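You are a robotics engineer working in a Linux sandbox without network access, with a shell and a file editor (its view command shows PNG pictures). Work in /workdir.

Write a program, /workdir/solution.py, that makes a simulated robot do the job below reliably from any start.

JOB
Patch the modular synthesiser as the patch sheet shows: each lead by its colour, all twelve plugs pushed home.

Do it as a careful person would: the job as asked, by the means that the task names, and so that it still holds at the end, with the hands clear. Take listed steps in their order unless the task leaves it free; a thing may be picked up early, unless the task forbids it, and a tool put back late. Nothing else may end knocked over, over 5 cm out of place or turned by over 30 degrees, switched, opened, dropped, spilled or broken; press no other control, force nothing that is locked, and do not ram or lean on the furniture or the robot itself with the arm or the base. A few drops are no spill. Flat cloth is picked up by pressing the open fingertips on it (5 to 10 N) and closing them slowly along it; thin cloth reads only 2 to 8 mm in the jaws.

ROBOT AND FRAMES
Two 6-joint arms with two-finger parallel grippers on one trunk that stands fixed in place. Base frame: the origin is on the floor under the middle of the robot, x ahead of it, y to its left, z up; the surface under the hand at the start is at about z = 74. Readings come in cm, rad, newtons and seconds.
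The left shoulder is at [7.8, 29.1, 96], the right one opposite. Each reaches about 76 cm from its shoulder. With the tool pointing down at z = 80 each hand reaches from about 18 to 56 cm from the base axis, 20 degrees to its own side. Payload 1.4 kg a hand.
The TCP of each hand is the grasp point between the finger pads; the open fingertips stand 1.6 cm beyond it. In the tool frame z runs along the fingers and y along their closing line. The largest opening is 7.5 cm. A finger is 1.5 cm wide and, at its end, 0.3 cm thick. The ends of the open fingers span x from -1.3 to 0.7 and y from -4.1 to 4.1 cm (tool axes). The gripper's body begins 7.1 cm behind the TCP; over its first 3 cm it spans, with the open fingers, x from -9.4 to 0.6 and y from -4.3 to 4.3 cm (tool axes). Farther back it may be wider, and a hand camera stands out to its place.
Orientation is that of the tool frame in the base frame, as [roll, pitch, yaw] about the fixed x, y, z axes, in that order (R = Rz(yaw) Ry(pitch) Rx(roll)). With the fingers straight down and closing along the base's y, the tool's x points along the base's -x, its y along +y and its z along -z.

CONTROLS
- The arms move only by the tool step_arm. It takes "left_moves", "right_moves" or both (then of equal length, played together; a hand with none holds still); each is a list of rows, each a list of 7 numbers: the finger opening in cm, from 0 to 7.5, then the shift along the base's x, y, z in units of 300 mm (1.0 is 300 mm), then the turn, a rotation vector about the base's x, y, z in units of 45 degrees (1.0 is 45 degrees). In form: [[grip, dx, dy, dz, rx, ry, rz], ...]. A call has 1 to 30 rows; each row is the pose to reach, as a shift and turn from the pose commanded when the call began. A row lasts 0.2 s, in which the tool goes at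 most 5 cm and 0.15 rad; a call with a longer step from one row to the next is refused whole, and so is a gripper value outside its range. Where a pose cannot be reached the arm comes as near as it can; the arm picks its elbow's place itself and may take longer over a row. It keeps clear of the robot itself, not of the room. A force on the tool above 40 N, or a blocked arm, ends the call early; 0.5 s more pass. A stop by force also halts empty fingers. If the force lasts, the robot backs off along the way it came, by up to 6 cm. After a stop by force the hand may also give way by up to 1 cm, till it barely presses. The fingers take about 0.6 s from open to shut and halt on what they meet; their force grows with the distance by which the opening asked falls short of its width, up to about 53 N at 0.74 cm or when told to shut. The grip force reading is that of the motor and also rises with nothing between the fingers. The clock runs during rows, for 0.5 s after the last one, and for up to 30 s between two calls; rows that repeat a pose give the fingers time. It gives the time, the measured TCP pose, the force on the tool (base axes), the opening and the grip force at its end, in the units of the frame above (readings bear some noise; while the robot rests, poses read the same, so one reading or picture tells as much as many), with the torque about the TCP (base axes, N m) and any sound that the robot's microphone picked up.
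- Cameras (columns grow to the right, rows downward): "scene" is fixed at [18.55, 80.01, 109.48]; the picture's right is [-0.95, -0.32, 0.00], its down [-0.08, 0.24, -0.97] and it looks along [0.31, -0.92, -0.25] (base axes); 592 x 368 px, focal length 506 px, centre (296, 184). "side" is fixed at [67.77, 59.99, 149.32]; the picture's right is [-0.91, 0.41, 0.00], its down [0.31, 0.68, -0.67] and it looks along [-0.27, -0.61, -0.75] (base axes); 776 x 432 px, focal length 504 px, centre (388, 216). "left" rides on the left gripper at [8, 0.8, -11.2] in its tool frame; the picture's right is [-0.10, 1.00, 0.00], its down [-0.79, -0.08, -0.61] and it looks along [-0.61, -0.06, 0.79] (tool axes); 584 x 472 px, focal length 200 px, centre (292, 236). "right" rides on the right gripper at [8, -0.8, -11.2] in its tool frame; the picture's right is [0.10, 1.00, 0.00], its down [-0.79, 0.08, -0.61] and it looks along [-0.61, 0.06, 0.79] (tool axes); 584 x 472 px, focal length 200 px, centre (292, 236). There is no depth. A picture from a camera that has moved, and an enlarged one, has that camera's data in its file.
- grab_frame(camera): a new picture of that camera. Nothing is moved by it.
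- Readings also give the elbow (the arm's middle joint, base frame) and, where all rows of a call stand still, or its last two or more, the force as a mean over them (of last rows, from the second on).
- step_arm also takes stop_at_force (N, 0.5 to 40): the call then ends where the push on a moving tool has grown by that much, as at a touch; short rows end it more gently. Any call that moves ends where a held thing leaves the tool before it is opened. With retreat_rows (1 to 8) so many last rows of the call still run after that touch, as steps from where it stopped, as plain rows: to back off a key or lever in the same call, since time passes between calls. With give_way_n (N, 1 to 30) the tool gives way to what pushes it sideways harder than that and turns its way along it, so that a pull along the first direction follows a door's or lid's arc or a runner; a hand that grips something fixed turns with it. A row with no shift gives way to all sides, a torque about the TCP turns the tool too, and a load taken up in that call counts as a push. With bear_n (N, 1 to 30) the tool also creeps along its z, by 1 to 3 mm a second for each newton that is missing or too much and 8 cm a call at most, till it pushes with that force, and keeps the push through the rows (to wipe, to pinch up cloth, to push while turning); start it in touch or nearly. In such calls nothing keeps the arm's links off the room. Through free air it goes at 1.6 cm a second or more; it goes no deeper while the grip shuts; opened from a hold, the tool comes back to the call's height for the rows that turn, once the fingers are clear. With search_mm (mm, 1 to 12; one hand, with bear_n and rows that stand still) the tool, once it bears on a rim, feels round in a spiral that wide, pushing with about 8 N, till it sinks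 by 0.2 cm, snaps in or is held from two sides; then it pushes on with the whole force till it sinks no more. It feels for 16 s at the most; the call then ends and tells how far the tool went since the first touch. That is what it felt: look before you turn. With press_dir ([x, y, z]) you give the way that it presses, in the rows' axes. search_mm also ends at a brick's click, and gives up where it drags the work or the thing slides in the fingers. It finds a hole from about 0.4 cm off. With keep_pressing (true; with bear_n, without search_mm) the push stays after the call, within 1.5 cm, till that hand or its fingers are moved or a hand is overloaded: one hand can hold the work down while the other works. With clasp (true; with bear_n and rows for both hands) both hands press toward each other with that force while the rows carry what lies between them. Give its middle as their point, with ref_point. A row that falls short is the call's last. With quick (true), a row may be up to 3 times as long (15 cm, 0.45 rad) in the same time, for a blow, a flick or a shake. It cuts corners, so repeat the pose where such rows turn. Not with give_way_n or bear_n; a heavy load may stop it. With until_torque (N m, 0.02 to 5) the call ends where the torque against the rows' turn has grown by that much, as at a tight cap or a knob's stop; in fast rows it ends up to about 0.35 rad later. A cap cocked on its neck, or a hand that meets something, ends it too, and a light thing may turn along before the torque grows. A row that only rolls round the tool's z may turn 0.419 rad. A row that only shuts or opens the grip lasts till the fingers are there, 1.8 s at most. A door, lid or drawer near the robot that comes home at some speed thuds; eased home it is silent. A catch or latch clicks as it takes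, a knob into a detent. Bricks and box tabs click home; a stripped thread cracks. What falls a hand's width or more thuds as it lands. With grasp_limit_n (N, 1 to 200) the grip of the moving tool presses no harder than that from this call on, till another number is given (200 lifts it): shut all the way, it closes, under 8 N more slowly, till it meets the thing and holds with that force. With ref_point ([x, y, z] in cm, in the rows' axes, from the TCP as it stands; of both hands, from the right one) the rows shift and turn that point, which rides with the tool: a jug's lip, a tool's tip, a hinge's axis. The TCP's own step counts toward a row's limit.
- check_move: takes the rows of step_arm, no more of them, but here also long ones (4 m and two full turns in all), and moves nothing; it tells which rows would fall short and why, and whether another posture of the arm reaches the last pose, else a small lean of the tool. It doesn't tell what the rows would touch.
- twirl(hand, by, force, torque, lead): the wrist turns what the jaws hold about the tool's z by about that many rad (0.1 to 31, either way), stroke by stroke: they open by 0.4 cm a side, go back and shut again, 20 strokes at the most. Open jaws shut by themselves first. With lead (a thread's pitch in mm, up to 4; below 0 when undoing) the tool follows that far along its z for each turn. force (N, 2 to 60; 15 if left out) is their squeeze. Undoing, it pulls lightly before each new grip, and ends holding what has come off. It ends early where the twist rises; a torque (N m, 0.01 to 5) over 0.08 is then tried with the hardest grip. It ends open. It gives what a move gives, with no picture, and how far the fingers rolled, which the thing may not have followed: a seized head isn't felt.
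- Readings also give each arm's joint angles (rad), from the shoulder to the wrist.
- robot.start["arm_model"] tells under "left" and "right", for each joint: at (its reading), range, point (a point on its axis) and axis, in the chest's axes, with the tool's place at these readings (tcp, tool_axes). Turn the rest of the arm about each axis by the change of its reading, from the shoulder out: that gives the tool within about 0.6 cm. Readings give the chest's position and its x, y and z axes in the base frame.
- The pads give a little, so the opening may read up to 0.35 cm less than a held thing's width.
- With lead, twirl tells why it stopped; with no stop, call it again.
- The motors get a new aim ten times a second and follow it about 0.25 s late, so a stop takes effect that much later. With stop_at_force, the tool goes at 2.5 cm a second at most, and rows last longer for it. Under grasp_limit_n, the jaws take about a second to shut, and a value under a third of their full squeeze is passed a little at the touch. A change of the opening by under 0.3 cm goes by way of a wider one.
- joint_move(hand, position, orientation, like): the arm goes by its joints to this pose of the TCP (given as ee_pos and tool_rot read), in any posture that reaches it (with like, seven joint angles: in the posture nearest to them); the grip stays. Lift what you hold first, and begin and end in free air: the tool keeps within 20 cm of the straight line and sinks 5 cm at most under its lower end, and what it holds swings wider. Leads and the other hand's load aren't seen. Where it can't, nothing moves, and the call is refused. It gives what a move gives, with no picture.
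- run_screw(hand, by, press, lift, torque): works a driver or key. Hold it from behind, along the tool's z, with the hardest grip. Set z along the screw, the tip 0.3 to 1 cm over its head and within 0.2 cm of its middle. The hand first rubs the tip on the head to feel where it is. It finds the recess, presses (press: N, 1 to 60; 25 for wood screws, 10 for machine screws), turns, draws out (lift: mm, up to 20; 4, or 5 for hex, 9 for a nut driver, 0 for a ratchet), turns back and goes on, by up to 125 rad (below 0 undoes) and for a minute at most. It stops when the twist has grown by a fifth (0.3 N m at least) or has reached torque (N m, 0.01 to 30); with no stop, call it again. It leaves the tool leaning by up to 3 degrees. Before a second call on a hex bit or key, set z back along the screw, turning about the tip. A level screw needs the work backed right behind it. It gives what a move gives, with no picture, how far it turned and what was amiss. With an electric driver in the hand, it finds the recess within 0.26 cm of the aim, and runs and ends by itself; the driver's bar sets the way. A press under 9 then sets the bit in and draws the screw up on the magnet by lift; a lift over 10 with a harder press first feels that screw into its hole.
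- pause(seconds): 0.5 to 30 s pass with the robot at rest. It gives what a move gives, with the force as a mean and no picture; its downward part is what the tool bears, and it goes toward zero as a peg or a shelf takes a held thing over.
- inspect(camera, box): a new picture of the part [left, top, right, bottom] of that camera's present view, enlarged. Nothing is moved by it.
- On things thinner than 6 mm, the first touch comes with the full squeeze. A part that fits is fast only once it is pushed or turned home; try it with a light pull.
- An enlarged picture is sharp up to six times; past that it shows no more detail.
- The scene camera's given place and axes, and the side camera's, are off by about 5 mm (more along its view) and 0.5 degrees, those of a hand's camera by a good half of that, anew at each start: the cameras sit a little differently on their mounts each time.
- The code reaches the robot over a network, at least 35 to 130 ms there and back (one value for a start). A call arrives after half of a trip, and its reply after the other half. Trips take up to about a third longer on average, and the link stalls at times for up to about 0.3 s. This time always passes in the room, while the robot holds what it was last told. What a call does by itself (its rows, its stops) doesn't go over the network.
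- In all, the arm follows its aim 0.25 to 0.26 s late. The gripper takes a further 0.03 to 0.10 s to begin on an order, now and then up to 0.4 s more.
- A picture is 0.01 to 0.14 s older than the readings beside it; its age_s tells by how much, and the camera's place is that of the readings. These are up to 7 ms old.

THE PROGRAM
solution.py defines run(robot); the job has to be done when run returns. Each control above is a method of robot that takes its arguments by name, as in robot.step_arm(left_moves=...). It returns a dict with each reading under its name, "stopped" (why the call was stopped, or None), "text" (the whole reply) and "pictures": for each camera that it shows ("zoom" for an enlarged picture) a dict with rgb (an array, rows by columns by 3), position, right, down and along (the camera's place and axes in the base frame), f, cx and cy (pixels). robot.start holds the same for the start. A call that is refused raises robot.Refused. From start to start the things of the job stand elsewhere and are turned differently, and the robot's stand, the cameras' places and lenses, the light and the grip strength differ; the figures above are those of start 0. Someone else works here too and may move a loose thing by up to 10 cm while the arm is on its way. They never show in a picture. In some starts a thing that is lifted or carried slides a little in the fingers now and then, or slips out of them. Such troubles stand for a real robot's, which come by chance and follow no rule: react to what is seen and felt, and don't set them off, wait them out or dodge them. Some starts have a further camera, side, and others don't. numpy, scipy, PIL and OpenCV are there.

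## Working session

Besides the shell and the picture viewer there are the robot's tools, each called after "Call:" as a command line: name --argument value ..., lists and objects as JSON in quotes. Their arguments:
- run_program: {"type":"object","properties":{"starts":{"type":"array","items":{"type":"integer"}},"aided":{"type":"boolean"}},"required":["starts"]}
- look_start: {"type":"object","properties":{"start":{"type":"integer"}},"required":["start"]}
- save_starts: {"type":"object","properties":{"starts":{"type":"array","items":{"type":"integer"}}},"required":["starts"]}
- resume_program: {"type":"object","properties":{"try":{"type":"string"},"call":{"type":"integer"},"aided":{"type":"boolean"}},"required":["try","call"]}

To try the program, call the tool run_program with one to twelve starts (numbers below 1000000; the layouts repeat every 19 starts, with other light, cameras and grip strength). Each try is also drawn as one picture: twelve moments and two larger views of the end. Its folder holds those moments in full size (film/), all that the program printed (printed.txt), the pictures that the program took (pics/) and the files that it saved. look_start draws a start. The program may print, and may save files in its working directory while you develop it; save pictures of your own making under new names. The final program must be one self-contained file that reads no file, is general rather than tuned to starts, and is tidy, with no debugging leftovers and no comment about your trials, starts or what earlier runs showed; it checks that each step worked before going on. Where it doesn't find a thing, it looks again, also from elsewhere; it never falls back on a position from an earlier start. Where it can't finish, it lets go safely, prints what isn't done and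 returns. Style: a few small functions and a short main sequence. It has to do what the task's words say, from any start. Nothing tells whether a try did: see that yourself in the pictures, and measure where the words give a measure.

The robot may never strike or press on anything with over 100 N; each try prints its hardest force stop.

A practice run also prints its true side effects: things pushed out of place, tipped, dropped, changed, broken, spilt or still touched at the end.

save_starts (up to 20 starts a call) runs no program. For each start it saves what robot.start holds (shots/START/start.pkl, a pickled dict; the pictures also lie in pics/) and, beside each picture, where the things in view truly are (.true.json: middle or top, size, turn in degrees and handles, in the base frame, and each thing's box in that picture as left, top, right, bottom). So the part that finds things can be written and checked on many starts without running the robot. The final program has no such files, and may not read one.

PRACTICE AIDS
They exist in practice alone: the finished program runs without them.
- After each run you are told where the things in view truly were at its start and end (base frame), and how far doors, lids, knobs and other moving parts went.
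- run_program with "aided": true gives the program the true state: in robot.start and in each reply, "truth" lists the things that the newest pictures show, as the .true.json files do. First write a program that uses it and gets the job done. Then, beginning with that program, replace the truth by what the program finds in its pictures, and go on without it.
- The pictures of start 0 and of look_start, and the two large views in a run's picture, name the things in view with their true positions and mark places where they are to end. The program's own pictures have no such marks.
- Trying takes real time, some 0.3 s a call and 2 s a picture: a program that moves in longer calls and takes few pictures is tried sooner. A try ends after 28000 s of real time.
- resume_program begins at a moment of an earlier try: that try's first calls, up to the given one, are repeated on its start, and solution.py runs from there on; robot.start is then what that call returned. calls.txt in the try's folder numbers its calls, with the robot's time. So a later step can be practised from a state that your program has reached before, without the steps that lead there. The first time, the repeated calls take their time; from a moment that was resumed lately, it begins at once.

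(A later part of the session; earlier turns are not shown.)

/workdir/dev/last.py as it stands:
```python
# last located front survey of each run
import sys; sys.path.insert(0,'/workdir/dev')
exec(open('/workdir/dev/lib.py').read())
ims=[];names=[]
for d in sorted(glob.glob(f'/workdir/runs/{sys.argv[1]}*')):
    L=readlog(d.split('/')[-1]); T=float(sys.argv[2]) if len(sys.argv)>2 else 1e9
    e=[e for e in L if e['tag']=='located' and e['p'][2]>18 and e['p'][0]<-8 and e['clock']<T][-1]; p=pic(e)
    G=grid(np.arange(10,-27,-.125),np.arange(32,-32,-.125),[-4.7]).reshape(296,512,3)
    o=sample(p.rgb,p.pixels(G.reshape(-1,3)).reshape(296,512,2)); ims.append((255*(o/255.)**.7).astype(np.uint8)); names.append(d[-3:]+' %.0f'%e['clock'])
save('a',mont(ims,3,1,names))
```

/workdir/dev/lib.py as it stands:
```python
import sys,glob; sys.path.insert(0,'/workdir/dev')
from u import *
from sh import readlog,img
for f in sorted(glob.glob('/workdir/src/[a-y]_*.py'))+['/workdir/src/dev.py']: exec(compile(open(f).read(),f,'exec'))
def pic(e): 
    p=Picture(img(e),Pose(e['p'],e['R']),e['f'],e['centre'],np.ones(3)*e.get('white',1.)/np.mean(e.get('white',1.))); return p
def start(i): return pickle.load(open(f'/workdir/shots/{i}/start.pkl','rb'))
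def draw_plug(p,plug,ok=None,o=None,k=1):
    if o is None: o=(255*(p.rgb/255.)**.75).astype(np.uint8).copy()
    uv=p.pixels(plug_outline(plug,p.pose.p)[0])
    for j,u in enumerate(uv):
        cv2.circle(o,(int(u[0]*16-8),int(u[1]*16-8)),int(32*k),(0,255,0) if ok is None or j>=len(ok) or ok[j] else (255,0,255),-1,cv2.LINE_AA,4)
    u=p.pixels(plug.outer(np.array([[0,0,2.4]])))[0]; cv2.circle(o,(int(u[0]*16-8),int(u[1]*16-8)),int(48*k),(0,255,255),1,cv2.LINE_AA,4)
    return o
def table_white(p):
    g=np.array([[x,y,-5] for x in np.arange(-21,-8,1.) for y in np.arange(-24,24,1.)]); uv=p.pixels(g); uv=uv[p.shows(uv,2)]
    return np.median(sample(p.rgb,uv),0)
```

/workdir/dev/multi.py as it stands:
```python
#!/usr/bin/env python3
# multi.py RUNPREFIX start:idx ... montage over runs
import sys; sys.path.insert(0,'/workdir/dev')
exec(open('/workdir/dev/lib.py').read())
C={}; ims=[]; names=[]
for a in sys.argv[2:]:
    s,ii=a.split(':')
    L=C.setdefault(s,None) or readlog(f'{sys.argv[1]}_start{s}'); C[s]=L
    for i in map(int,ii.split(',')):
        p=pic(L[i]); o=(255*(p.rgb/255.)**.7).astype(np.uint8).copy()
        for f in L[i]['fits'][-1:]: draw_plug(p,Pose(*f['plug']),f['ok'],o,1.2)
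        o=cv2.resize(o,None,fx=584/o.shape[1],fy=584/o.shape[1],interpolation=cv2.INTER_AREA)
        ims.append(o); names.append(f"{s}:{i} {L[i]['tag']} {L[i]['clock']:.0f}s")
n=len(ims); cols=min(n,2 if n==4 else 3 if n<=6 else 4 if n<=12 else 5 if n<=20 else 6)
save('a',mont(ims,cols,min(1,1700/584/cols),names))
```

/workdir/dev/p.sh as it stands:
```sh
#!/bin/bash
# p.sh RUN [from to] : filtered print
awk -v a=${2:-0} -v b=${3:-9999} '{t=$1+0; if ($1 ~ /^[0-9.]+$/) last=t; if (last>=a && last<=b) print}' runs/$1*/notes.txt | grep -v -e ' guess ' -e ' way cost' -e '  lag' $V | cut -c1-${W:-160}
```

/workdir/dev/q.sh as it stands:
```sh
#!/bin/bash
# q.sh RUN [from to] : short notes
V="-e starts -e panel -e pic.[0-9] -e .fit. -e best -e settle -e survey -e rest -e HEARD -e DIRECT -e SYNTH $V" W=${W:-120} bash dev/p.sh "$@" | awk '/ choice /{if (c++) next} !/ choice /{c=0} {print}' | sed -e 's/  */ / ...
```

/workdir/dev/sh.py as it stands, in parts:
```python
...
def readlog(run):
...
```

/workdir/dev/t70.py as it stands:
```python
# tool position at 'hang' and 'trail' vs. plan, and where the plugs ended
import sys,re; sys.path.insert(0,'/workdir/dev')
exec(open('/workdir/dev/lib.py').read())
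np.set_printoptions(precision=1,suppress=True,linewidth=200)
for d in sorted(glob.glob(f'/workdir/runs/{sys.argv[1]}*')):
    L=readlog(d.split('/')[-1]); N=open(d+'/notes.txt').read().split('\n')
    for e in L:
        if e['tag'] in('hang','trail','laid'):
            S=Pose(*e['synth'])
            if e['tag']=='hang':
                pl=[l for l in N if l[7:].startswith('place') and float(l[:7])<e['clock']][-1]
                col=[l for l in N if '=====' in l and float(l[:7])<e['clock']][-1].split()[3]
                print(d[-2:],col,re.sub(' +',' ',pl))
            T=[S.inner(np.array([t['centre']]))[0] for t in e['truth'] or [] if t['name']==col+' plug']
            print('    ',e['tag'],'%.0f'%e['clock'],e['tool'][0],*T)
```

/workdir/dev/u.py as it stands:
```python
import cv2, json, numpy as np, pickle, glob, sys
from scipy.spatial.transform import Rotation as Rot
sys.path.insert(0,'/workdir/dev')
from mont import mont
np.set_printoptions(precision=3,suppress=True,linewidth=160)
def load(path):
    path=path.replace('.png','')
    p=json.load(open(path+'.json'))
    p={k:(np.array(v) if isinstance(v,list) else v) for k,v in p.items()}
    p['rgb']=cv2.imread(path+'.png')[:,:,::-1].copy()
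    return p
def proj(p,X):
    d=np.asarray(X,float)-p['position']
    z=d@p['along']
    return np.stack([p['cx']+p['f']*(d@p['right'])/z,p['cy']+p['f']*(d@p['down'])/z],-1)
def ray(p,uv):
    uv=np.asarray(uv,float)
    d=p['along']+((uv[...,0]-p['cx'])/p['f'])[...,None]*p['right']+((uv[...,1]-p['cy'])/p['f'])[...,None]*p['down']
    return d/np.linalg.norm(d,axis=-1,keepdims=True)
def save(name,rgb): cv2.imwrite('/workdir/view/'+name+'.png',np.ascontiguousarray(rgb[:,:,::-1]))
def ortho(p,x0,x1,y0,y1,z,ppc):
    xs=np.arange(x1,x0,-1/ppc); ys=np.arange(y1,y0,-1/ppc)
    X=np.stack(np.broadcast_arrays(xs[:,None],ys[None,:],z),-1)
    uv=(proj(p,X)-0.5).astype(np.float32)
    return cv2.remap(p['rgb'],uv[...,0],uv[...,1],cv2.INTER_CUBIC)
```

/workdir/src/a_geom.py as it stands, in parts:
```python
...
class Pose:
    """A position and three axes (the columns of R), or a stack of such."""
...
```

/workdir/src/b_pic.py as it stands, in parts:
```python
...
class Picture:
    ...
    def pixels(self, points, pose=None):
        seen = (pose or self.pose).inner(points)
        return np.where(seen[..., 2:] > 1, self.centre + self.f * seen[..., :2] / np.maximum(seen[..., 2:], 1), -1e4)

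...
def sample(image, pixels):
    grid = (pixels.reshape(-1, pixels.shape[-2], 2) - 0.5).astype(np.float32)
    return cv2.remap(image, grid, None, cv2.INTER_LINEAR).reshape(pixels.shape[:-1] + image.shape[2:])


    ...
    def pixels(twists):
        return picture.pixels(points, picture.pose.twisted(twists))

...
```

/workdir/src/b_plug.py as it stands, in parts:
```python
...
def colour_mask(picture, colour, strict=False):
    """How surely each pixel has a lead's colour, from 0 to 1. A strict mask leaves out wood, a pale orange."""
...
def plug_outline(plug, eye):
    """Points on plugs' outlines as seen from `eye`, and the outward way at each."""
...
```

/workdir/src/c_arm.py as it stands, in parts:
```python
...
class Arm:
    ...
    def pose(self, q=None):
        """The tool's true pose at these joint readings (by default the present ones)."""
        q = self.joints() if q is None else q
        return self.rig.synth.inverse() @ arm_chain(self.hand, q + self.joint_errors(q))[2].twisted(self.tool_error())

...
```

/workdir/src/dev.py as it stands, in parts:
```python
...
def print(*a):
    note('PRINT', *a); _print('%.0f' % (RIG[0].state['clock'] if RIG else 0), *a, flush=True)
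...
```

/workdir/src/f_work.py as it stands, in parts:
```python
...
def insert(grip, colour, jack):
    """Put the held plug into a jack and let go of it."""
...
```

```bash
cd /workdir && python3 dev/takes.py 019; V="-e short -e way -e guess" bash dev/q.sh 019_start76 100 140; V="-e short -e way -e guess" bash dev/q.sh 019_start86 60 100
```

```text
76 40.7 #9 NECK l phi120 tilt13 skew-2 e0.34 aside-0.39 gap0.01 m-1.3 [10.85 7.71 -4.33] p [-0.17 0.3 -0.04] [-0.83 -0.26 -0.78] => idth 0.02 [0.01 -0.16 -0.03]
76 67.1 #17 NECK l phi129 tilt15 skew-8 e0.50 aside-0.40 gap0.06 m-0.6 [11. 7.78 -4.37] p [-0.32 0.01 -0.26] [-1.07 0.11 -1.01] => width 0.0 [-0.34 0.05 -0.33]
76 102.9 #26 NECK l phi126 tilt16 skew-3 e0.35 aside-0.39 gap0.25 m-0.2 [11.63 7.86 -4.38] p [0.2 0.06 0.22] [-0.64 -0.1 -0.38] => dth 0.49 [-0.44 -0.08 -0.09]
77 48.2 #9 l phi138 tilt24 skew2 e0.24 aside-0.01 gap0.35 m-0.3 [14.69 7.06 -4.4] ppUpp [0.04 -0.01 0.05] [0.27 -0.28 0.03] => width 1.04 [0.3 -0.3 0.16]
77 103.1 #31 l phi141 tilt0 skew35 e0.58 aside0.09 gap0.78 m3.6 [18.17 17.45 -4.4] Upp [0.07 0.08 -0.06] [0.24 -0.06 0.39] => width 1.09 [0.15 -0.18 0.41]
78 31.0 #7 l phi-47 tilt0 skew1 e0.61 aside0.01 gap1.37 fault0.01 [12.89 -10.09 -4.4] p [-0.04 0.05 -0.09] [-0.05 -0. 0.12] => idth 1.07 [-0.25 -0.01 0.15]
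78 74.2 #26 l phi-64 tilt0 skew4 e0.60 aside0.04 gap1.99 m4.7 [13.81 19.57 -4.4] p [-0.05 -0.01 -0.06] [0.01 0.03 0.19] => width 1.07 [0.04 0.03 0.19]
81 39.1 #7 l phi126 tilt-2 skew51 e0.57 aside0.04 gap0.65 m3.2 [14.55 17.78 -4.4] p [-0.02 0.05 0.15] [0.15 -0.05 0.18] => idth 1.07 [-0.01 -0.19 0.21]
81 83.5 #26 l phi123 tilt-10 skew34 e0.55 aside-0.24 gap0.35 m1.9 [10.87 9.09 -4.36] p  => plug isn't where it was seen
81 104.3 #35 NECK l phi121 tilt0 skew23 e0.60 aside0.02 gap0.57 m2.2 [10.88 9.12 -4.36] p  => plug isn't where it was seen
81 150.9 #46 r phi136 tilt-2 skew-44 e0.56 aside0.12 gap0.65 fault0.01 [18.89 -16.28 -4.4] pUpp [-0.06 0.04 -0.24] [0.23 0.26 -0.03] => width 1.07 [0.34 -0.17 0.]
82 34.1 #8 r phi126 tilt0 skew-39 e0.60 aside0.01 gap0.90 fault0.01 [15.31 -13.66 -4.4] p [-0.03 -0.08 -0.1] [0.25 0.19 0.46] => width 1.05 [0.74 -0.16 0.53]
82 91.6 #29 r phi-48 tilt13 skew-30 e0.36 aside0.12 gap1.06 fault0.01 [21.44 -20.43 -4.4] UpU [-0.08 0.08 0.19] [0.22 0.01 0.26] => width 1.04 [0.13 -0.01 0.1]
83 26.9 #8 l phi-76 tilt0 skew1 e0.59 aside0.01 gap1.60 m4.7 [12.35 17.1 -4.4] p [0.16 0.08 0.09] [0.11 0.01 -0.03] => width 1.04 [0.27 -0.02 0.01]
83 73.3 #29 l phi-95 tilt0 skew0 e0.60 aside-0.06 gap0.71 fault0.01 [15.91 4.5 -4.4] p [0.38 0.02 0.63] [0.3 -0.11 -0.01] => width 1.08 [0.2 -0.11 -0.03]
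85 30.7 #7 l phi138 tilt-2 skew33 e0.59 aside-0.24 gap0.34 m2.4 [13.68 13.66 -4.38] p [-0.05 0.04 -0.4] [-0.17 -0.16 0.2] => width 1.1 [-0.12 -0.14 0.16]
85 92.5 #27 r phi132 tilt-5 skew-47 e0.49 aside0.06 gap0.77 fault0.01 [14.25 -26.09 -4.4] pp [0.05 0.14 -0.14] [0.06 -0.03 0.13] => width 1.04 [0.42 -0.56 0.14]
86 32.0 #7 r phi129 tilt-4 skew-26 e0.51 aside0.06 gap0.37 m2.6 [13.63 -13.03 -4.38] p [-0.04 -0.07 -0.09] [0.17 0.07 -0.] => width 1.04 [0.51 -0.03 0.07]
86 82.1 #27 r phi132 tilt-20 skew-27 e0.21 aside-0.34 gap0.53 m-0.6 [19.5 -5.22 -4.4] pUpp [-0.23 0.24 0.02] [-0.06 0. 0.04] => han a row can; nothing moved
86 122.5 #40 r phi131 tilt-23 skew-25 e0.10 aside-0.32 gap0.69 m-0.8 [19.73 -4.75 -4.4] Upp [-0.03 -0.12 0.24] [0.11 0.04 -0.1] => idth 1.0 [-0.06 -0.02 -0.12]
89 29.4 #7 l phi107 tilt0 skew-1 e0.59 aside0.01 gap1.50 m4.5 [14.55 10.71 -4.4] p [0.15 -0.12 0.09] [0.22 -0.2 0.35] => width 1.07 [0.02 -0.15 0.35]
89 78.7 #28 l phi77 tilt0 skew0 e0.69 aside0.00 gap1.24 m4.8 [18.12 18.4 -4.39] p [0.56 -0.48 0.54] [1.13 -0.32 0.14] => width 1.07 [0.74 -0.29 0.14]
90 39.8 #8 NECK r phi115 tilt-20 skew3 e0.60 aside0.31 gap0.66 m2.4 [12.91 -7.1 -4.4] p [-0.2 -0.26 -1.15] [-0.05 0.3 -0.21] => width 0.49 [0.27 0.22 0.02]
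90 97.2 #30 r phi137 tilt-6 skew-32 e0.47 aside0.01 gap0.67 m3.1 [17.74 -8.78 -4.4] Upp [-0.03 0.02 0.] [-0. 0.17 0.12] => width 1.05 [0.21 -0.02 0.2]
91 38.9 #8 l phi143 tilt-6 skew34 e0.53 aside-0.11 gap0.42 m2.4 [13.77 13.59 -4.4] Upp [-0.39 0.06 -0.32] [0.01 -0.13 0.25] => idth 1.06 [-0.06 -0.28 0.37]
91 90.7 #28 l phi135 tilt6 skew38 e0.47 aside-0.03 gap1.06 m3.0 [17.4 14.02 -4.4] Upp [0.13 0.09 0.22] [0.14 -0.28 0.27] => width 1.06 [0.25 -0.13 0.37]
94 47.7 #8 r phi127 tilt-3 skew-51 e0.40 aside-0.01 gap0.47 m1.6 [15.38 -20.73 -4.4] pp [0.28 -0. 0.52] [0.31 0.07 0.4] => width 1.03 [0.64 -0.25 0.49]
94 103.8 #29 l phi138 tilt0 skew23 e0.59 aside-0.04 gap1.31 m4.0 [12.39 23.6 -4.4] pUpp [0.02 0.03 0.24] [0.23 0.07 0.19] => width 1.02 [0.05 -0. 0.21]
 102.9 width 0.49 [-0.44 -0.08 -0.09]
 105.4 place [-12. 7. -4.4] [0.14 0.99 0.] 2.9
 125.7 ===== fetch orange 0
 129.9 lying {'orange': 36, 'red': 44, 'yellow': 91, 'blue': 92, 'green': 0, 'purple': 96}
 129.9 found orange [-11.78 6.58 -4.4] [-0.04 1. -0.]
 129.9 found orange [-16.25 -19.34 -4.4] [-0.13 -0.99 -0.]
 129.9 ===== fetch green 0
 133.4 lying {'orange': 35, 'red': 61, 'yellow': 93, 'blue': 91, 'green': 0, 'purple': 100}
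 133.4 found green [-12.47 -36.84 -4.4] [-0.94 -0.27 -0.19] | err [-28.3 -22.21 0.] tilt 79/90
 133.4 PRINT gathered {'orange': 35, 'red': 61, 'yellow': 93, 'blue': 91, 'green': 0, 'purple': 100}
 62.2 lying {'orange': 58, 'red': 56, 'yellow': 85, 'blue': 106, 'green': 0, 'purple': 97}
 64.7 found green [19.5 -5.22 -4.4] [-0.02 -1. -0.] | err [0.2 -0.36 0.] tilt 90/90
 64.7 found green [20.8 24.03 -4.4] [-0.01 1. 0.03] | err [0.92 0.52 0.] tilt 88/90
 64.7 place [-12. -23. -4.4] [0. -1. -0.] 2.7
 64.7 place [-12. -23. -4.4] [0. -1. -0.] 2.7
 64.7 place [-11. 23. -4.4] [0. 1. 0.] 2.0
 64.7 place [-11. 23. -4.4] [0. 1. 0.] 2.0
 64.7 place [-12. -23. -4.4] [0. -1. -0.] 3.7
 64.7 place [-12. -23. -4.4] [0. -1. -0.] 3.7
 64.7 choice -1.2 r phi132 tilt-20 skew-27 e0.21 aside-0.34 gap0.53 fault0.00 m-0.6 None [19.5 -5.22 -4.4]
 64.7 closeview [5. 0. 0. -1.5] [1. 1.] [0.53 1.81]
 72.8 UNLOCATED
 77.7 close green [19.94 -4.51 -4.4] [0.01 -1. -0.01] | err [0.63 0.35 0.] tilt 89/90
 82.1 PRINT green: row 4 steps farther than a row can; nothing moved
 82.1 ===== fetch green 0
 89.5 lying {'orange': 61, 'red': 57, 'yellow': 94, 'blue': 106, 'green': 0, 'purple': 96}
 95.2 found green [20.17 -5.2 -4.4] [0.12 -0.97 -0.22] | err [0.86 -0.34 0.] tilt 77/90
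 95.2 found green [20.63 24.17 -4.4] [0.01 1. 0.03] | err [0.75 0.67 0.] tilt 88/90
 95.2 place [-12. -23. -4.4] [0. -1. -0.] 2.7
 95.2 place [-11. 23. -4.4] [0. 1. 0.] 2.0
 95.2 place [-12. -23. -4.4] [0. -1. -0.] 2.7
 95.2 place [-12. -23. -4.4] [0. -1. -0.] 3.7
 95.2 place [-12. -23. -4.4] [0. -1. -0.] 3.7
 95.2 choice -2.4 NECK r phi116 tilt-34 skew-15 e0.62 aside-0.22 gap0.65 fault0.00 m-0.8 None [20.17 -5.2 -4.4]
 95.2 closeview [5. 0. 0. -1.5] [1. 1.] [0.99 2.34]
```

```bash
cd /workdir && python3 dev/t70.py 019 | grep -A9 green | grep -v -e '^--' -e trail | cut -c1-100 | head -70; python3 dev/last.py 019
```

```text
0 77 green  104.8 place [-11. 23. -4.4] [0. 1. 0.] 1.8
0      hang 112 [-11.   -3.1  39.5] [-11.6  -4.7  38.8] [-12.5 -12.3  15.7]
0 77 green  104.8 place [-11. 23. -4.4] [0. 1. 0.] 1.8
0      hang 112 [-11.   -3.1  39.5] [-11.6  -4.7  38.8] [-12.2 -12.3  15.7]
0 77 green  104.8 place [-11. 23. -4.4] [0. 1. 0.] 1.8
0      hang 112 [-11.   -3.1  39.5] [-11.6  -4.7  38.8] [-12.1 -12.3  15.7]
0 77 green  104.8 place [-11. 23. -4.4] [0. 1. 0.] 1.8
0      hang 112 [-11.   -3.1  39.5] [-11.6  -4.7  38.8] [-12.  -12.3  15.7]
0 77 green  104.8 place [-11. 23. -4.4] [0. 1. 0.] 1.8
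0      hang 112 [-11.   -3.1  39.5] [-11.6  -4.7  38.8] [-11.9 -12.3  15.7]
0 77 green  104.8 place [-11. 23. -4.4] [0. 1. 0.] 1.8
0      hang 112 [-11.   -3.1  39.5] [-11.6  -4.7  38.8] [-11.9 -12.3  15.7]
0 77 green  104.8 place [-11. 23. -4.4] [0. 1. 0.] 1.8
0      hang 112 [-11.   -3.1  39.5] [-11.6  -4.7  38.8] [-11.9 -12.3  15.7]
0      laid 125 [-10.8  24.2   2. ] [-11.7  22.4  -4.3] [-11.9  -5.8  -4.4]
0 78 orange  32.6 place [-10. 21. -4.4] [0.14 0.99 0. ] 0.9
0      hang 42 [-15.   -4.8  36.1]
0 78 orange  32.6 place [-10. 21. -4.4] [0.14 0.99 0. ] 0.9
0      hang 42 [-15.   -4.8  36.1]
0 78 orange  32.6 place [-10. 21. -4.4] [0.14 0.99 0. ] 0.9
0      hang 42 [-15.   -4.8  36.1]
0 78 green  75.8 place [-10. 11. -4.4] [0.14 0.99 0. ] 1.7
0      hang 84 [-15.7 -16.   37.7] [-14.  -15.7  36.6] [-17.5 -19.9  14.2]
0 78 green  75.8 place [-10. 11. -4.4] [0.14 0.99 0. ] 1.7
0      hang 84 [-15.7 -16.   37.7] [-14.  -15.7  36.6] [-17.8 -20.2  14.2]
0 78 green  75.8 place [-10. 11. -4.4] [0.14 0.99 0. ] 1.7
0      hang 84 [-15.7 -16.   37.7] [-14.  -15.7  36.6] [-18.  -20.4  14.2]
0 78 green  75.8 place [-10. 11. -4.4] [0.14 0.99 0. ] 1.7
0      hang 84 [-15.7 -16.   37.7] [-14.  -15.7  36.6] [-18.2 -20.5  14.2]
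0 78 green  75.8 place [-10. 11. -4.4] [0.14 0.99 0. ] 1.7
0      hang 84 [-15.7 -16.   37.7] [-14.  -15.7  36.6] [-18.3 -20.7  14.2]
0 78 green  75.8 place [-10. 11. -4.4] [0.14 0.99 0. ] 1.7
0      hang 84 [-15.7 -16.   37.7] [-14.  -15.7  36.6] [-18.4 -20.7  14.2]
0 78 green  75.8 place [-10. 11. -4.4] [0.14 0.99 0. ] 1.7
0      hang 84 [-15.7 -16.   37.7] [-14.  -15.7  36.6] [-18.5 -20.9  14.2]
0      laid 96 [-9.8 10.2  2.2] [-9.1 11.4 -4.4] [-18.2 -15.2  -4.3]
0 81 orange  41.6 place [-12. 21. -4.4] [0.14 0.99 0. ] 2.0
0      hang 49 [-15.3  -2.8  36.9]
0 81 orange  41.6 place [-12. 21. -4.4] [0.14 0.99 0. ] 2.0
0      hang 49 [-15.3  -2.8  36.9]
0 81 orange  41.6 place [-12. 21. -4.4] [0.14 0.99 0. ] 2.0
0      hang 49 [-15.3  -2.8  36.9]
0 81 green  152.6 place [-12. -23. -4.4] [ 0. -1. -0.] 2.0
0      hang 160 [-11.9   2.9  39.1] [-16.8  11.7  14.9] [-12.    2.8  37.9]
0 81 green  152.6 place [-12. -23. -4.4] [ 0. -1. -0.] 2.0
0      hang 160 [-11.9   2.9  39.1] [-16.   11.4  14.7] [-12.    2.8  37.9]
0 81 green  152.6 place [-12. -23. -4.4] [ 0. -1. -0.] 2.0
0      hang 160 [-11.9   2.9  39.1] [-15.3  11.2  14.5] [-12.    2.8  37.9]
0 81 green  152.6 place [-12. -23. -4.4] [ 0. -1. -0.] 2.0
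0      hang 160 [-11.9   2.9  39.1] [-14.8  11.1  14.4] [-12.    2.8  37.9]
0 81 green  152.6 place [-12. -23. -4.4] [ 0. -1. -0.] 2.0
0      hang 160 [-11.9   2.9  39.1] [-14.4  10.9  14.4] [-12.    2.8  37.9]
0 81 green  152.6 place [-12. -23. -4.4] [ 0. -1. -0.] 2.0
0      hang 160 [-11.9   2.9  39.1] [-14.1  10.8  14.3] [-12.    2.8  37.9]
0 81 green  152.6 place [-12. -23. -4.4] [ 0. -1. -0.] 2.0
0      hang 160 [-11.9   2.9  39.1] [-13.8  10.7  14.3] [-12.    2.8  37.9]
0      laid 174 [-12.2 -23.8   1.7] [-14.1   3.7  -4.3] [-12.1 -24.5  -4.3]
0 82 orange  36.8 place [-16. -23. -4.4] [ 0. -1. -0.] 3.9
0      hang 44 [-15.7   1.3  37.1]
0 82 orange  36.8 place [-16. -23. -4.4] [ 0. -1. -0.] 3.9
0      hang 44 [-15.7   1.3  37.1]
0 82 orange  36.8 place [-16. -23. -4.4] [ 0. -1. -0.] 3.9
0      hang 44 [-15.7   1.3  37.1]
0 82 green  94.5 place [-12. -23. -4.4] [ 0. -1. -0.] 2.3
0      hang 102 [-13.5   5.3  37.9] [-13.1  10.8  15.3] [-12.3   6.   36.8]
0 82 green  94.5 place [-12. -23. -4.4] [ 0. -1. -0.] 2.3
0      hang 102 [-13.5   5.3  37.9] [-14.1  11.2  15.2] [-12.3   6.   36.8]
0 82 green  94.5 place [-12. -23. -4.4] [ 0. -1. -0.] 2.3
0      hang 102 [-13.5   5.3  37.9] [-14.9  11.5  15.2] [-12.3   6.   36.8]
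0 82 green  94.5 place [-12. -23. -4.4] [ 0. -1. -0.] 2.3
```

View /workdir/view/a.png

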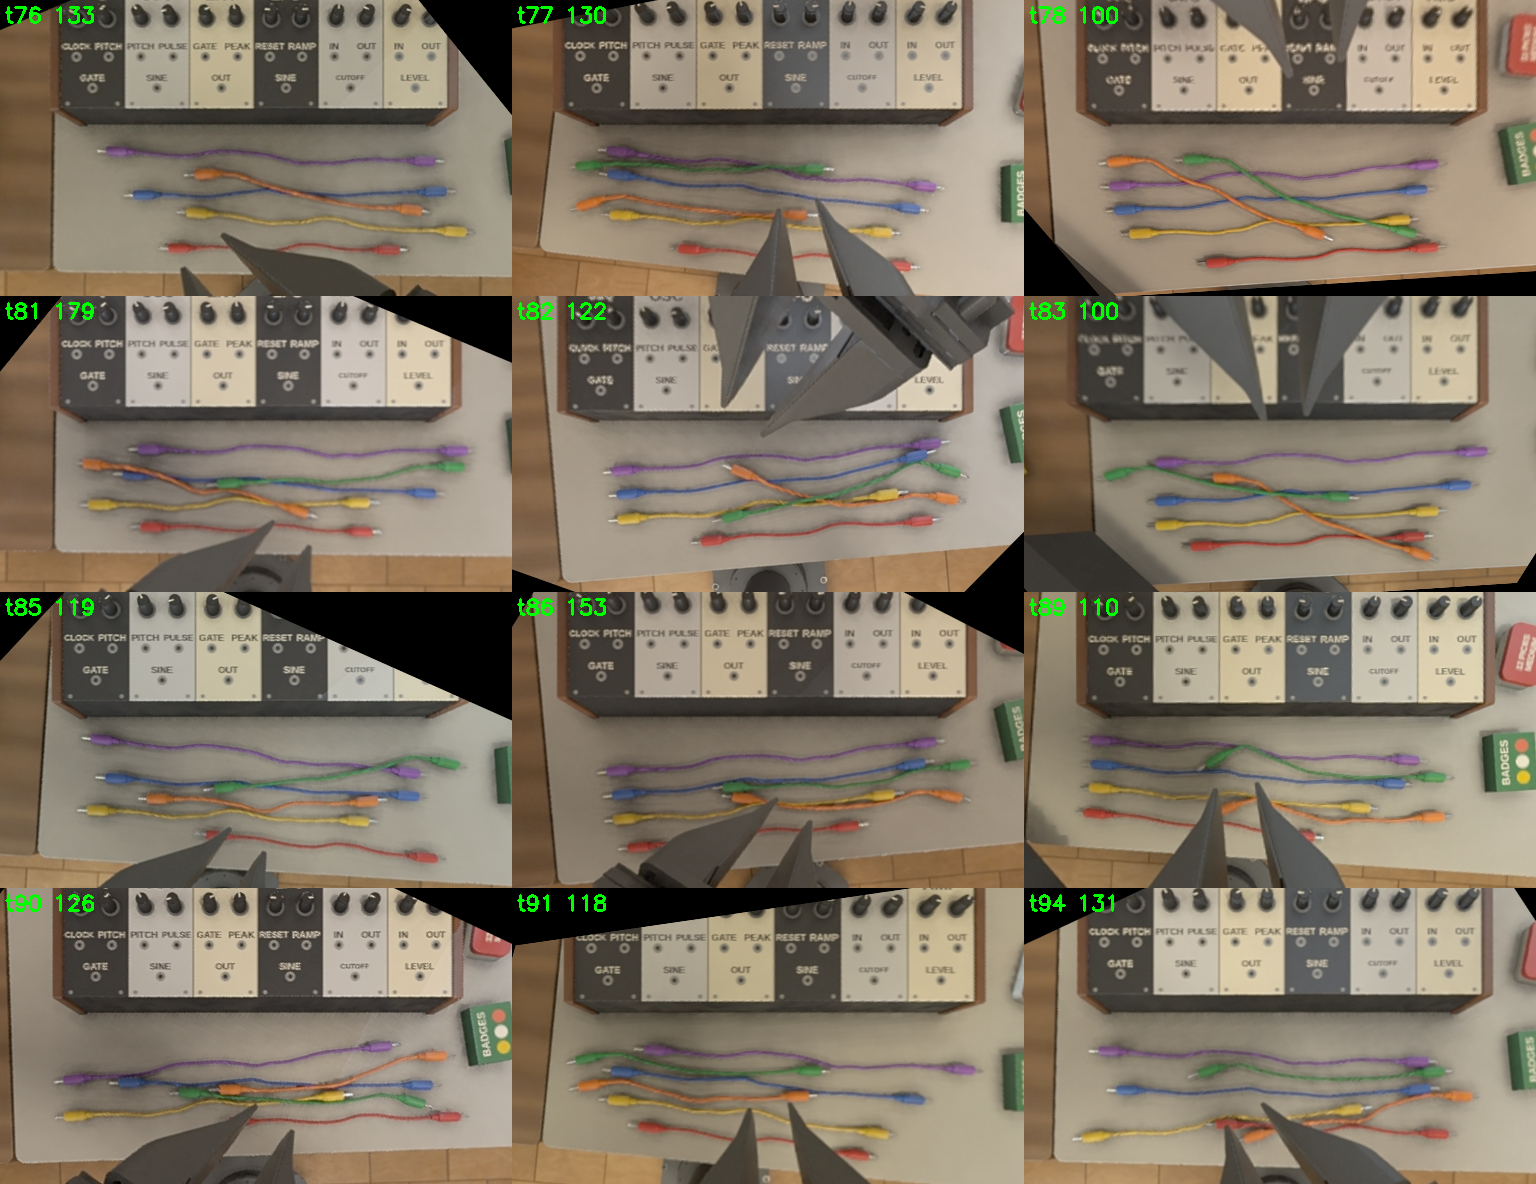

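```bash
cd /workdir && grep -E "pic |close|found green|guess green|starts|best" runs/019_start81/notes.txt | awk '$1>70 && $1<110' | cut -c1-150; tail -22 runs/019_start76/notes.txt | cut -c1-150
```

```text
  71.0 pic 20 left  real 105
  74.5 pic 21 left  real 111
  74.5 guess green 0.83 [10.76  8.68 -3.68] [-0.18  0.68 -0.71]
  74.5 guess green 0.74 [ 18.91 -16.15  -4.4 ] [-0.26 -0.97  0.  ]
  74.5 guess green 0.44 [ -5.8  -30.87  -2.89] [-0.36 -0.1  -0.93]
  74.5 pic 22 left  real 113
  74.5 guess green 0.94 [10.62  8.89 -3.6 ] [-0.18  0.68 -0.71]
  74.5    starts 25(-0.55,-3.9) 25(0.23,-3.9) 25(0.15,-4.1) 25(-0.40,-4.2) 23(-0.55,-4.0) 31(0.00,-4.4)
  74.5   best green 5.3 27.6 [10.87  9.09 -4.36] [-0.7   0.71  0.  ]
  74.5 found green [10.87  9.09 -4.36] [-0.7   0.71  0.  ] | err [0.54 0.24 0.04] tilt 90/90
  74.5 pic 23 left  real 115
  74.5 guess green 0.85 [ 18.89 -16.31  -4.4 ] [-0.26 -0.97  0.  ]
  74.5    starts 26(0.03,-5.5) 8(0.73,-5.8) 15(0.49,-5.7) 24(0.00,-5.6) 19(-0.24,-5.7) 24(-0.00,-4.5)
  74.5   best green 5.9 28.3 [ 19.62 -16.98  -5.5 ] [-0.22 -0.98  0.03]
  74.5 found green [ 19.62 -16.98  -4.4 ] [-0.22 -0.98  0.03] | err [ 1.46 -0.42  0.  ] tilt 88/90
  74.5 closeview [ 5.   0.   0.  -1.5] [0.  0.7] [1.92 1.75]
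  83.5 pic 24 left  real 125
  83.5 pic 25 left  real 126
  83.5    starts -0(0.00,-4.4) -2(0.14,-4.5) 1(-0.27,-4.1) 1(-0.76,-3.7) -1(-0.88,-3.5) 4(0.00,-4.4)
  83.5   best green 0.0 0.0 [10.91  9.08 -4.4 ] [-0.7   0.71  0.  ]
  83.5 pic 26 side trouble real 128
  88.8 pic 27 left  real 134
  88.8 guess green 0.59 [ 18.35 -16.09  -4.03] [ 0.46 -0.8  -0.37]
  88.8 guess green 0.48 [-11.65 -33.15  -3.35] [ 0.1  -0.36 -0.93]
  88.8 pic 28 left  real 136
  88.8 guess green 0.72 [ 18.37 -16.05  -4.03] [ 0.24 -0.9  -0.37]
  88.8    starts 22(-0.18,-4.6) 17(0.35,-5.1) 20(0.22,-5.2) 25(-0.06,-5.3) 21(-0.16,-4.9) 26(-0.00,-4.5)
  88.8   best green 5.8 22.8 [ 18.95 -16.31  -4.47] [-0.2  -0.98 -0.  ]
  88.8 found green [ 18.95 -16.31  -4.4 ] [-0.2  -0.98 -0.  ] | err [0.79 0.25 0.  ] tilt 90/90
  88.8 pic 29 left  real 137
  88.8 guess green 0.50 [-11.77 -32.42  -2.56] [ 0.1  -0.36 -0.93]
  88.8    starts 8(-0.96,-2.3) 7(-0.07,-2.8) 9(-0.20,-4.3) 4(-0.91,-4.0) 8(-0.96,-1.1) 10(0.00,-4.4)
  88.8   best green 1.4 6.1 [-11.26 -34.88  -4.41] [-0.08  1.    0.  ]
  88.8    starts 10(-0.90,-2.8) 13(-0.09,-4.8) 7(-0.30,-4.2) 5(-0.90,-4.0) 9(-0.96,-2.6) 13(-0.00,-4.4)
  88.8   best green 1.0 9.2 [-11.3  -34.95  -4.39] [-0.01  1.   -0.  ]
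  97.0 pic 30 left  real 146
  97.0 guess green 0.90 [10.86  9.1  -4.4 ] [-0.71  0.71  0.  ]
  97.0 guess green 0.82 [ 18.73 -15.84  -4.03] [-0.   -0.93 -0.37]
  97.0 pic 31 left  real 148
  97.0 guess green 0.97 [10.73  8.93 -3.32] [-0.35  0.61 -0.71]
  97.0    starts 28(-0.43,-4.1) 21(0.38,-4.1) 28(0.15,-4.2) 29(-0.24,-4.3) 27(-0.44,-4.1) 32(-0.00,-4.4)
  97.0   best green 4.0 28.0 [10.88  9.12 -4.36] [-0.7   0.71 -0.  ]
  97.0 found green [10.88  9.12 -4.36] [-0.7   0.71 -0.  ] | err [0.56 0.26 0.04] tilt 90/90
  97.0 pic 32 left  real 149
  97.0 guess green 0.91 [ 18.23 -15.29  -2.82] [-0.   -0.93 -0.37]
  97.0    starts 23(-0.12,-5.3) 8(0.79,-6.0) 16(0.60,-5.7) 24(0.08,-5.8) 22(-0.05,-5.7) 25(-0.00,-4.5)
  97.0   best green 5.7 21.4 [ 18.93 -16.31  -4.47] [-0.21 -0.98 -0.  ]
  97.0 found green [ 18.93 -16.31  -4.4 ] [-0.21 -0.98 -0.  ] | err [0.77 0.25 0.  ] tilt 90/90
  97.0 closeview [5.  2.  0.  1.5] [0.1 0.9] [2.39 3.99]
 104.3 pic 33 left  real 159
 104.3 pic 34 left  real 160
 104.3    starts 7(-0.02,-4.9) 5(0.05,-5.1) 5(-0.18,-6.0) 5(-0.92,-6.1) 7(-0.95,-5.8) 11(0.00,-4.4)
 104.3   best green 0.0 7.3 [10.76  9.23 -4.41] [-0.68  0.74  0.  ]
 104.3 pic 35 side trouble real 162
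 133.4   best green 5.2 13.2 [-13.88 -31.5   -2.96] [-0.04  0.71 -0.7 ]
 133.4   fit green 4.4 11.2 [-13.13 -32.96  -5.47] [-0.99 -0.05  0.13]
 133.4    starts 8(0.13,-5.5) 4(0.64,-9.3) 14(0.17,-10.3) 16(-0.19,-10.2) 14(-0.73,-9.5) 15(-0.00,-4.4)
 133.4   best green 4.1 18.6 [-12.47 -36.84 -10.16] [-0.94 -0.27 -0.19]
 133.4 found green [-12.47 -36.84  -4.4 ] [-0.94 -0.27 -0.19] | err [-28.3  -22.21   0.  ] tilt 79/90
 133.4 pic 42 left  real 194
 133.4 guess green 0.53 [ 11.   -11.78   0.6 ] [-0. -1.  0.]
 133.4   fit green 1.0 9.2 [ 13.69 -13.31  -2.16] [ 0.39 -0.82 -0.42]
 133.4    starts 7(-0.42,-2.2) 9(0.45,-4.0) 5(0.38,-3.3) 7(-0.09,-3.0) 13(-0.19,-4.2) 9(-0.00,-4.4)
 133.4   best green 0.9 12.7 [ 15.79 -14.29  -4.18] [ 0.19 -0.96 -0.19]
 133.4   fit green 2.9 10.3 [ 14.72 -13.83  -3.19] [ 0.11 -0.98 -0.18]
 133.4    starts 9(-0.18,-3.2) 5(0.50,-2.6) 12(0.40,-4.2) 15(-0.07,-4.4) 10(-0.30,-4.4) 16(-0.00,-4.5)
 133.4   best green 2.0 13.0 [ 16.1  -14.37  -4.5 ] [ 0.01 -1.   -0.  ]
 133.4 pic 43 left  real 196
 133.4 guess green 0.47 [-13.81 -31.99  -3.32] [ 0.    0.71 -0.71]
 133.4   fit green 5.3 11.6 [-13.92 -31.28  -2.72] [-0.06  0.72 -0.69]
 133.4    starts 11(-0.69,-2.7) 9(-0.02,-4.5) 9(-0.41,-4.2) 13(-0.74,-3.1) 9(-0.99,-2.3) 12(0.00,-4.4)
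 133.4   best green 4.4 13.3 [-13.86 -31.64  -3.14] [-0.04  0.67 -0.74]
 133.4   fit green 2.0 8.1 [-11.03 -32.89  -2.5 ] [-0.83 -0.48 -0.28]
 133.4    starts 6(-0.28,-2.5) -1(0.59,-3.4) 1(0.23,-2.2) 8(-0.36,-0.6) 4(-0.63,-3.4) 8(0.00,-4.4)
 133.4   best green 1.0 4.1 [-10.66 -34.69  -4.4 ] [-0.97 -0.26  0.  ]
 133.4 PRINT gathered {'orange': 35, 'red': 61, 'yellow': 93, 'blue': 91, 'green': 0, 'purple': 100}
```

```bash
cd /workdir && python3 dev/multi.py 019 81:24,25,33,34 76:40,41
```

```text
(no output)
```

View /workdir/view/a.png

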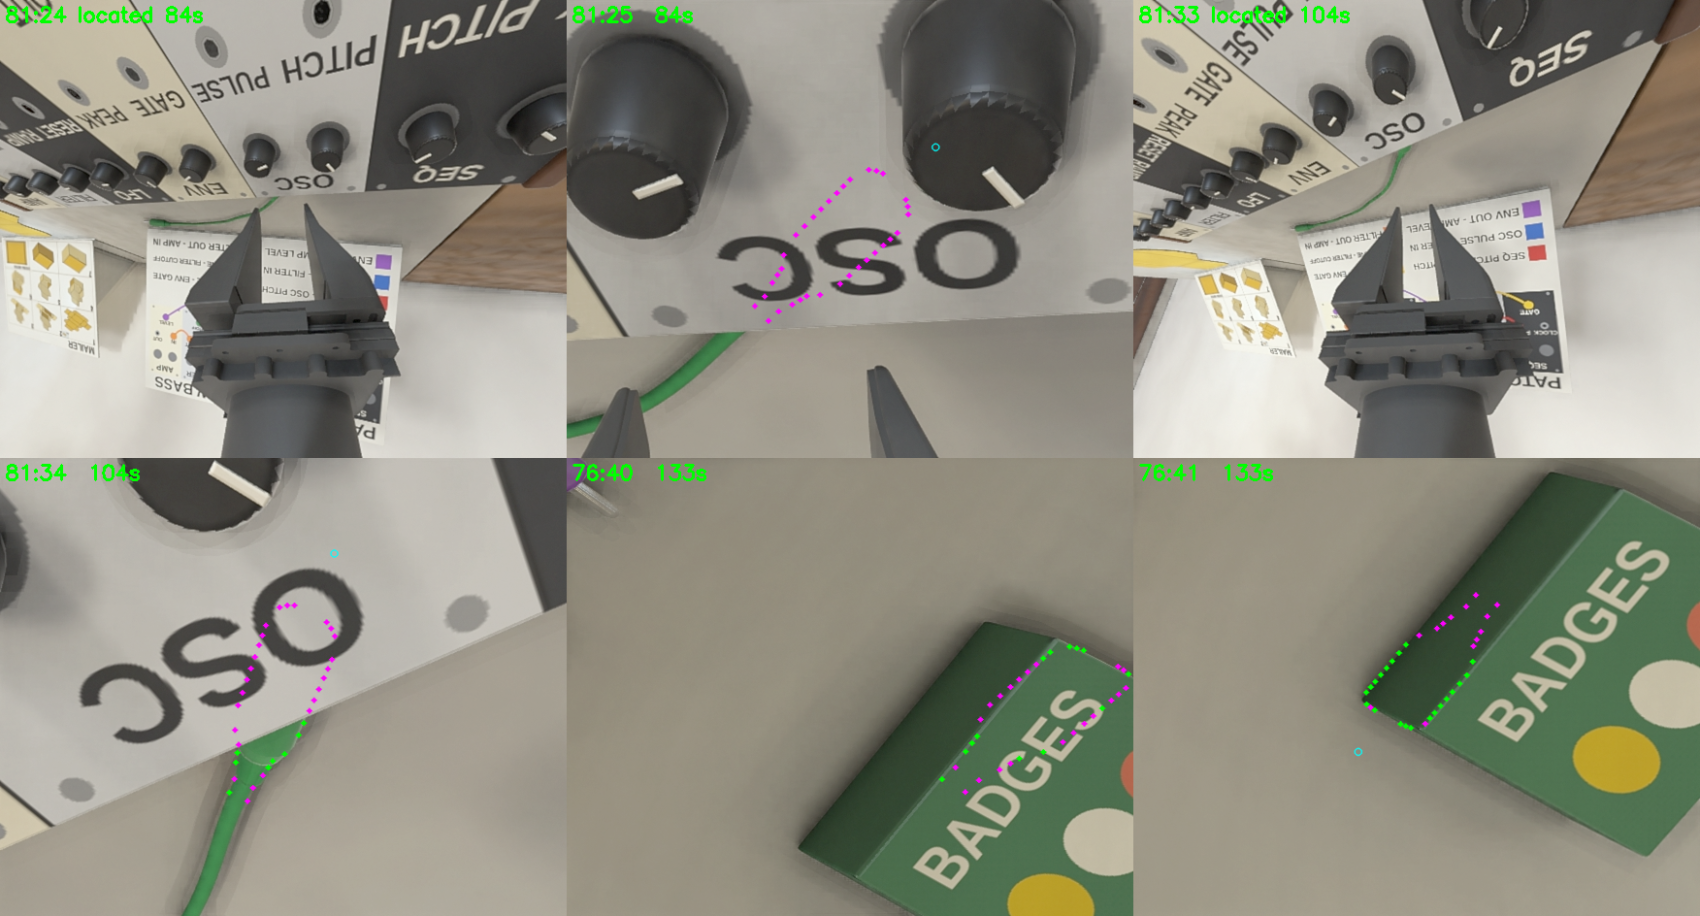

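```bash
cd /workdir && cat dev/sh.py | head -30; cat > dev/t71.py <<'EOF'
# colour outside the outline for all accepted loose-plug fits
import sys; sys.path.insert(0,'/workdir/dev')
exec(open('/workdir/dev/lib.py').read())
R=[]
for d in sorted(sum((glob.glob(f'/workdir/runs/{r}*') for r in sys.argv[1:]),[])):
    try: L=readlog(d.split('/')[-1])
    except Exception as ex: continue
    for e in L:
        F=[f for f in e['fits'] if f['prior'] is None and f['ok'].sum()>=17]
        if not F: continue
        p=pic(e)
        for f in F:
            plug=Pose(*f['plug']); pts,out=plug_outline(plug,p.pose.p)
            m=colour_mask(p,f['colour'],True)
            o=sample(m,p.pixels(pts+0.45*out)).mean(); i=sample(m,p.pixels(pts-0.15*out)).mean()
            R.append((o,i,d[-11:],e['n'],f['colour'],plug.p.round(1),int(f['ok'].sum())))
R.sort(key=lambda r:-r[0]); print=_print
print(len(R))
for r in R[:14]: print('%.2f %.2f'%r[:2],*r[2:])
R.sort(key=lambda r:r[1]); print()
for r in R[:10]: print('%.2f %.2f'%r[:2],*r[2:])
R.sort(key=lambda r:r[5][2]); print()
for r in R[:10]: print('%.2f %.2f'%r[:2],*r[2:])
EOF
python3 dev/t71.py 015 017 019
```

```text
#!/usr/bin/env python3
# sh.py run [idx...|tag]  montage of logged pictures, with fits drawn
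import sys; sys.path.insert(0,'/workdir/dev')
from u import *
def readall(run):
    L=[]
    with open(sorted(glob.glob(f'/workdir/runs/{run}/log.pkl') or glob.glob(f'/workdir/runs/{run}*/log.pkl'))[-1],'rb') as f:
        while True:
            try: L.append(pickle.load(f))
            except (EOFError,pickle.UnpicklingError): break
    return L
def readlog(run):
    P=[]
    for e in readall(run):
        k=e.get('kind','pic')
        if k=='pic': e['fits']=[]; P.append(e)
        elif k=='re': P[e['n']].update(tag=e['tag'] or P[e['n']]['tag'],p0=P[e['n']]['p'],R0=P[e['n']]['R'],p=e['p'],R=e['R'],white=e['white'])
        elif k=='fit':
            n=e['n']
            while P[n]['f']!=e['f']: n-=1
            P[n]['fits'].append(e)
    return P
def img(e): return cv2.imdecode(e['rgb'],1)
if __name__=='__main__':
    __name__='x'; exec(open('/workdir/dev/lib.py').read())
    L=readlog(sys.argv[1]); idx=[]
    for a in sys.argv[2:]:
        if not a[0].isdigit(): idx+=[i for i,e in enumerate(L) if e['tag']==a]
        elif '-' in a: x,y=a.split('-'); idx+=range(int(x),min(len(L),int(y)+1))
        else: idx.append(int(a))
681
0.66 0.90 019_start83 22 green [ -6.9 -34.7  -4.4] 19
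0.65 0.93 015_start67 93 green [ -4.9 -30.1  -4.4] 17
0.62 0.93 015_start66 105 green [-10.2 -31.9  -4.4] 18
0.40 0.66 019_start76 41 green [-12.5 -36.8 -10.2] 21
0.30 0.95 019_start90 23 green [ -5.3 -28.   -4.4] 17
0.03 0.83 015_start57 205 orange [11.8  7.9 -9.2] 17
0.00 1.00 015_start57 2 red [-20.8   9.8  -4.4] 24
0.00 1.00 015_start57 3 red [-21.  -16.6  -4.5] 33
0.00 1.00 015_start57 5 red [-20.9   9.8  -4.5] 28
0.00 1.00 015_start57 14 red [-12.7   5.2  -4.3] 29
0.00 1.00 015_start57 16 red [-12.6   5.4  -4.3] 30
0.00 1.00 015_start57 23 yellow [-16.4   7.7  -4.4] 30
0.00 1.00 015_start57 24 yellow [-18.9 -24.8  -4.5] 29
0.00 1.00 015_start57 26 yellow [-16.5   7.7  -4.3] 31

0.00 0.62 017_start94 7 orange [ 16.  -20.7  -4.5] 21
0.40 0.66 019_start76 41 green [-12.5 -36.8 -10.2] 21
0.00 0.67 017_start94 22 orange [ 17.  -20.3  -4.7] 20
0.00 0.68 015_start57 205 orange [ 9.8  7.3 -4.4] 22
0.00 0.71 017_start77 14 orange [-19.   -3.6  -4.4] 22
0.00 0.74 015_start58 68 orange [14.7  6.2 -4.4] 25
0.00 0.75 015_start60 112 green [16.4  8.4 -4.6] 22
0.00 0.75 015_start71 78 orange [12.9 -6.9 -4.5] 28
0.00 0.76 017_start94 14 orange [ 17.  -20.1  -4.9] 18
0.00 0.77 015_start71 130 green [ 19.4 -28.   -5. ] 22

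0.40 0.66 019_start76 41 green [-12.5 -36.8 -10.2] 21
0.03 0.83 015_start57 205 orange [11.8  7.9 -9.2] 17
0.00 0.99 015_start60 78 orange [ 10.2 -11.   -6.4] 32
0.00 1.00 019_start82 2 orange [15.6 13.8 -6.1] 28
0.00 1.00 015_start57 138 green [ 17.6 -13.9  -6. ] 28
0.00 1.00 017_start82 51 green [ 22.5 -21.7  -6. ] 33
0.00 1.00 017_start82 43 green [ 22.5 -21.5  -5.9] 31
0.00 1.00 015_start60 77 orange [11.7 14.8 -5.7] 34
0.00 1.00 015_start71 107 green [17.5 20.5 -5.7] 27
0.00 1.00 017_start81 15 green [ 17.4 -18.7  -5.7] 28
```

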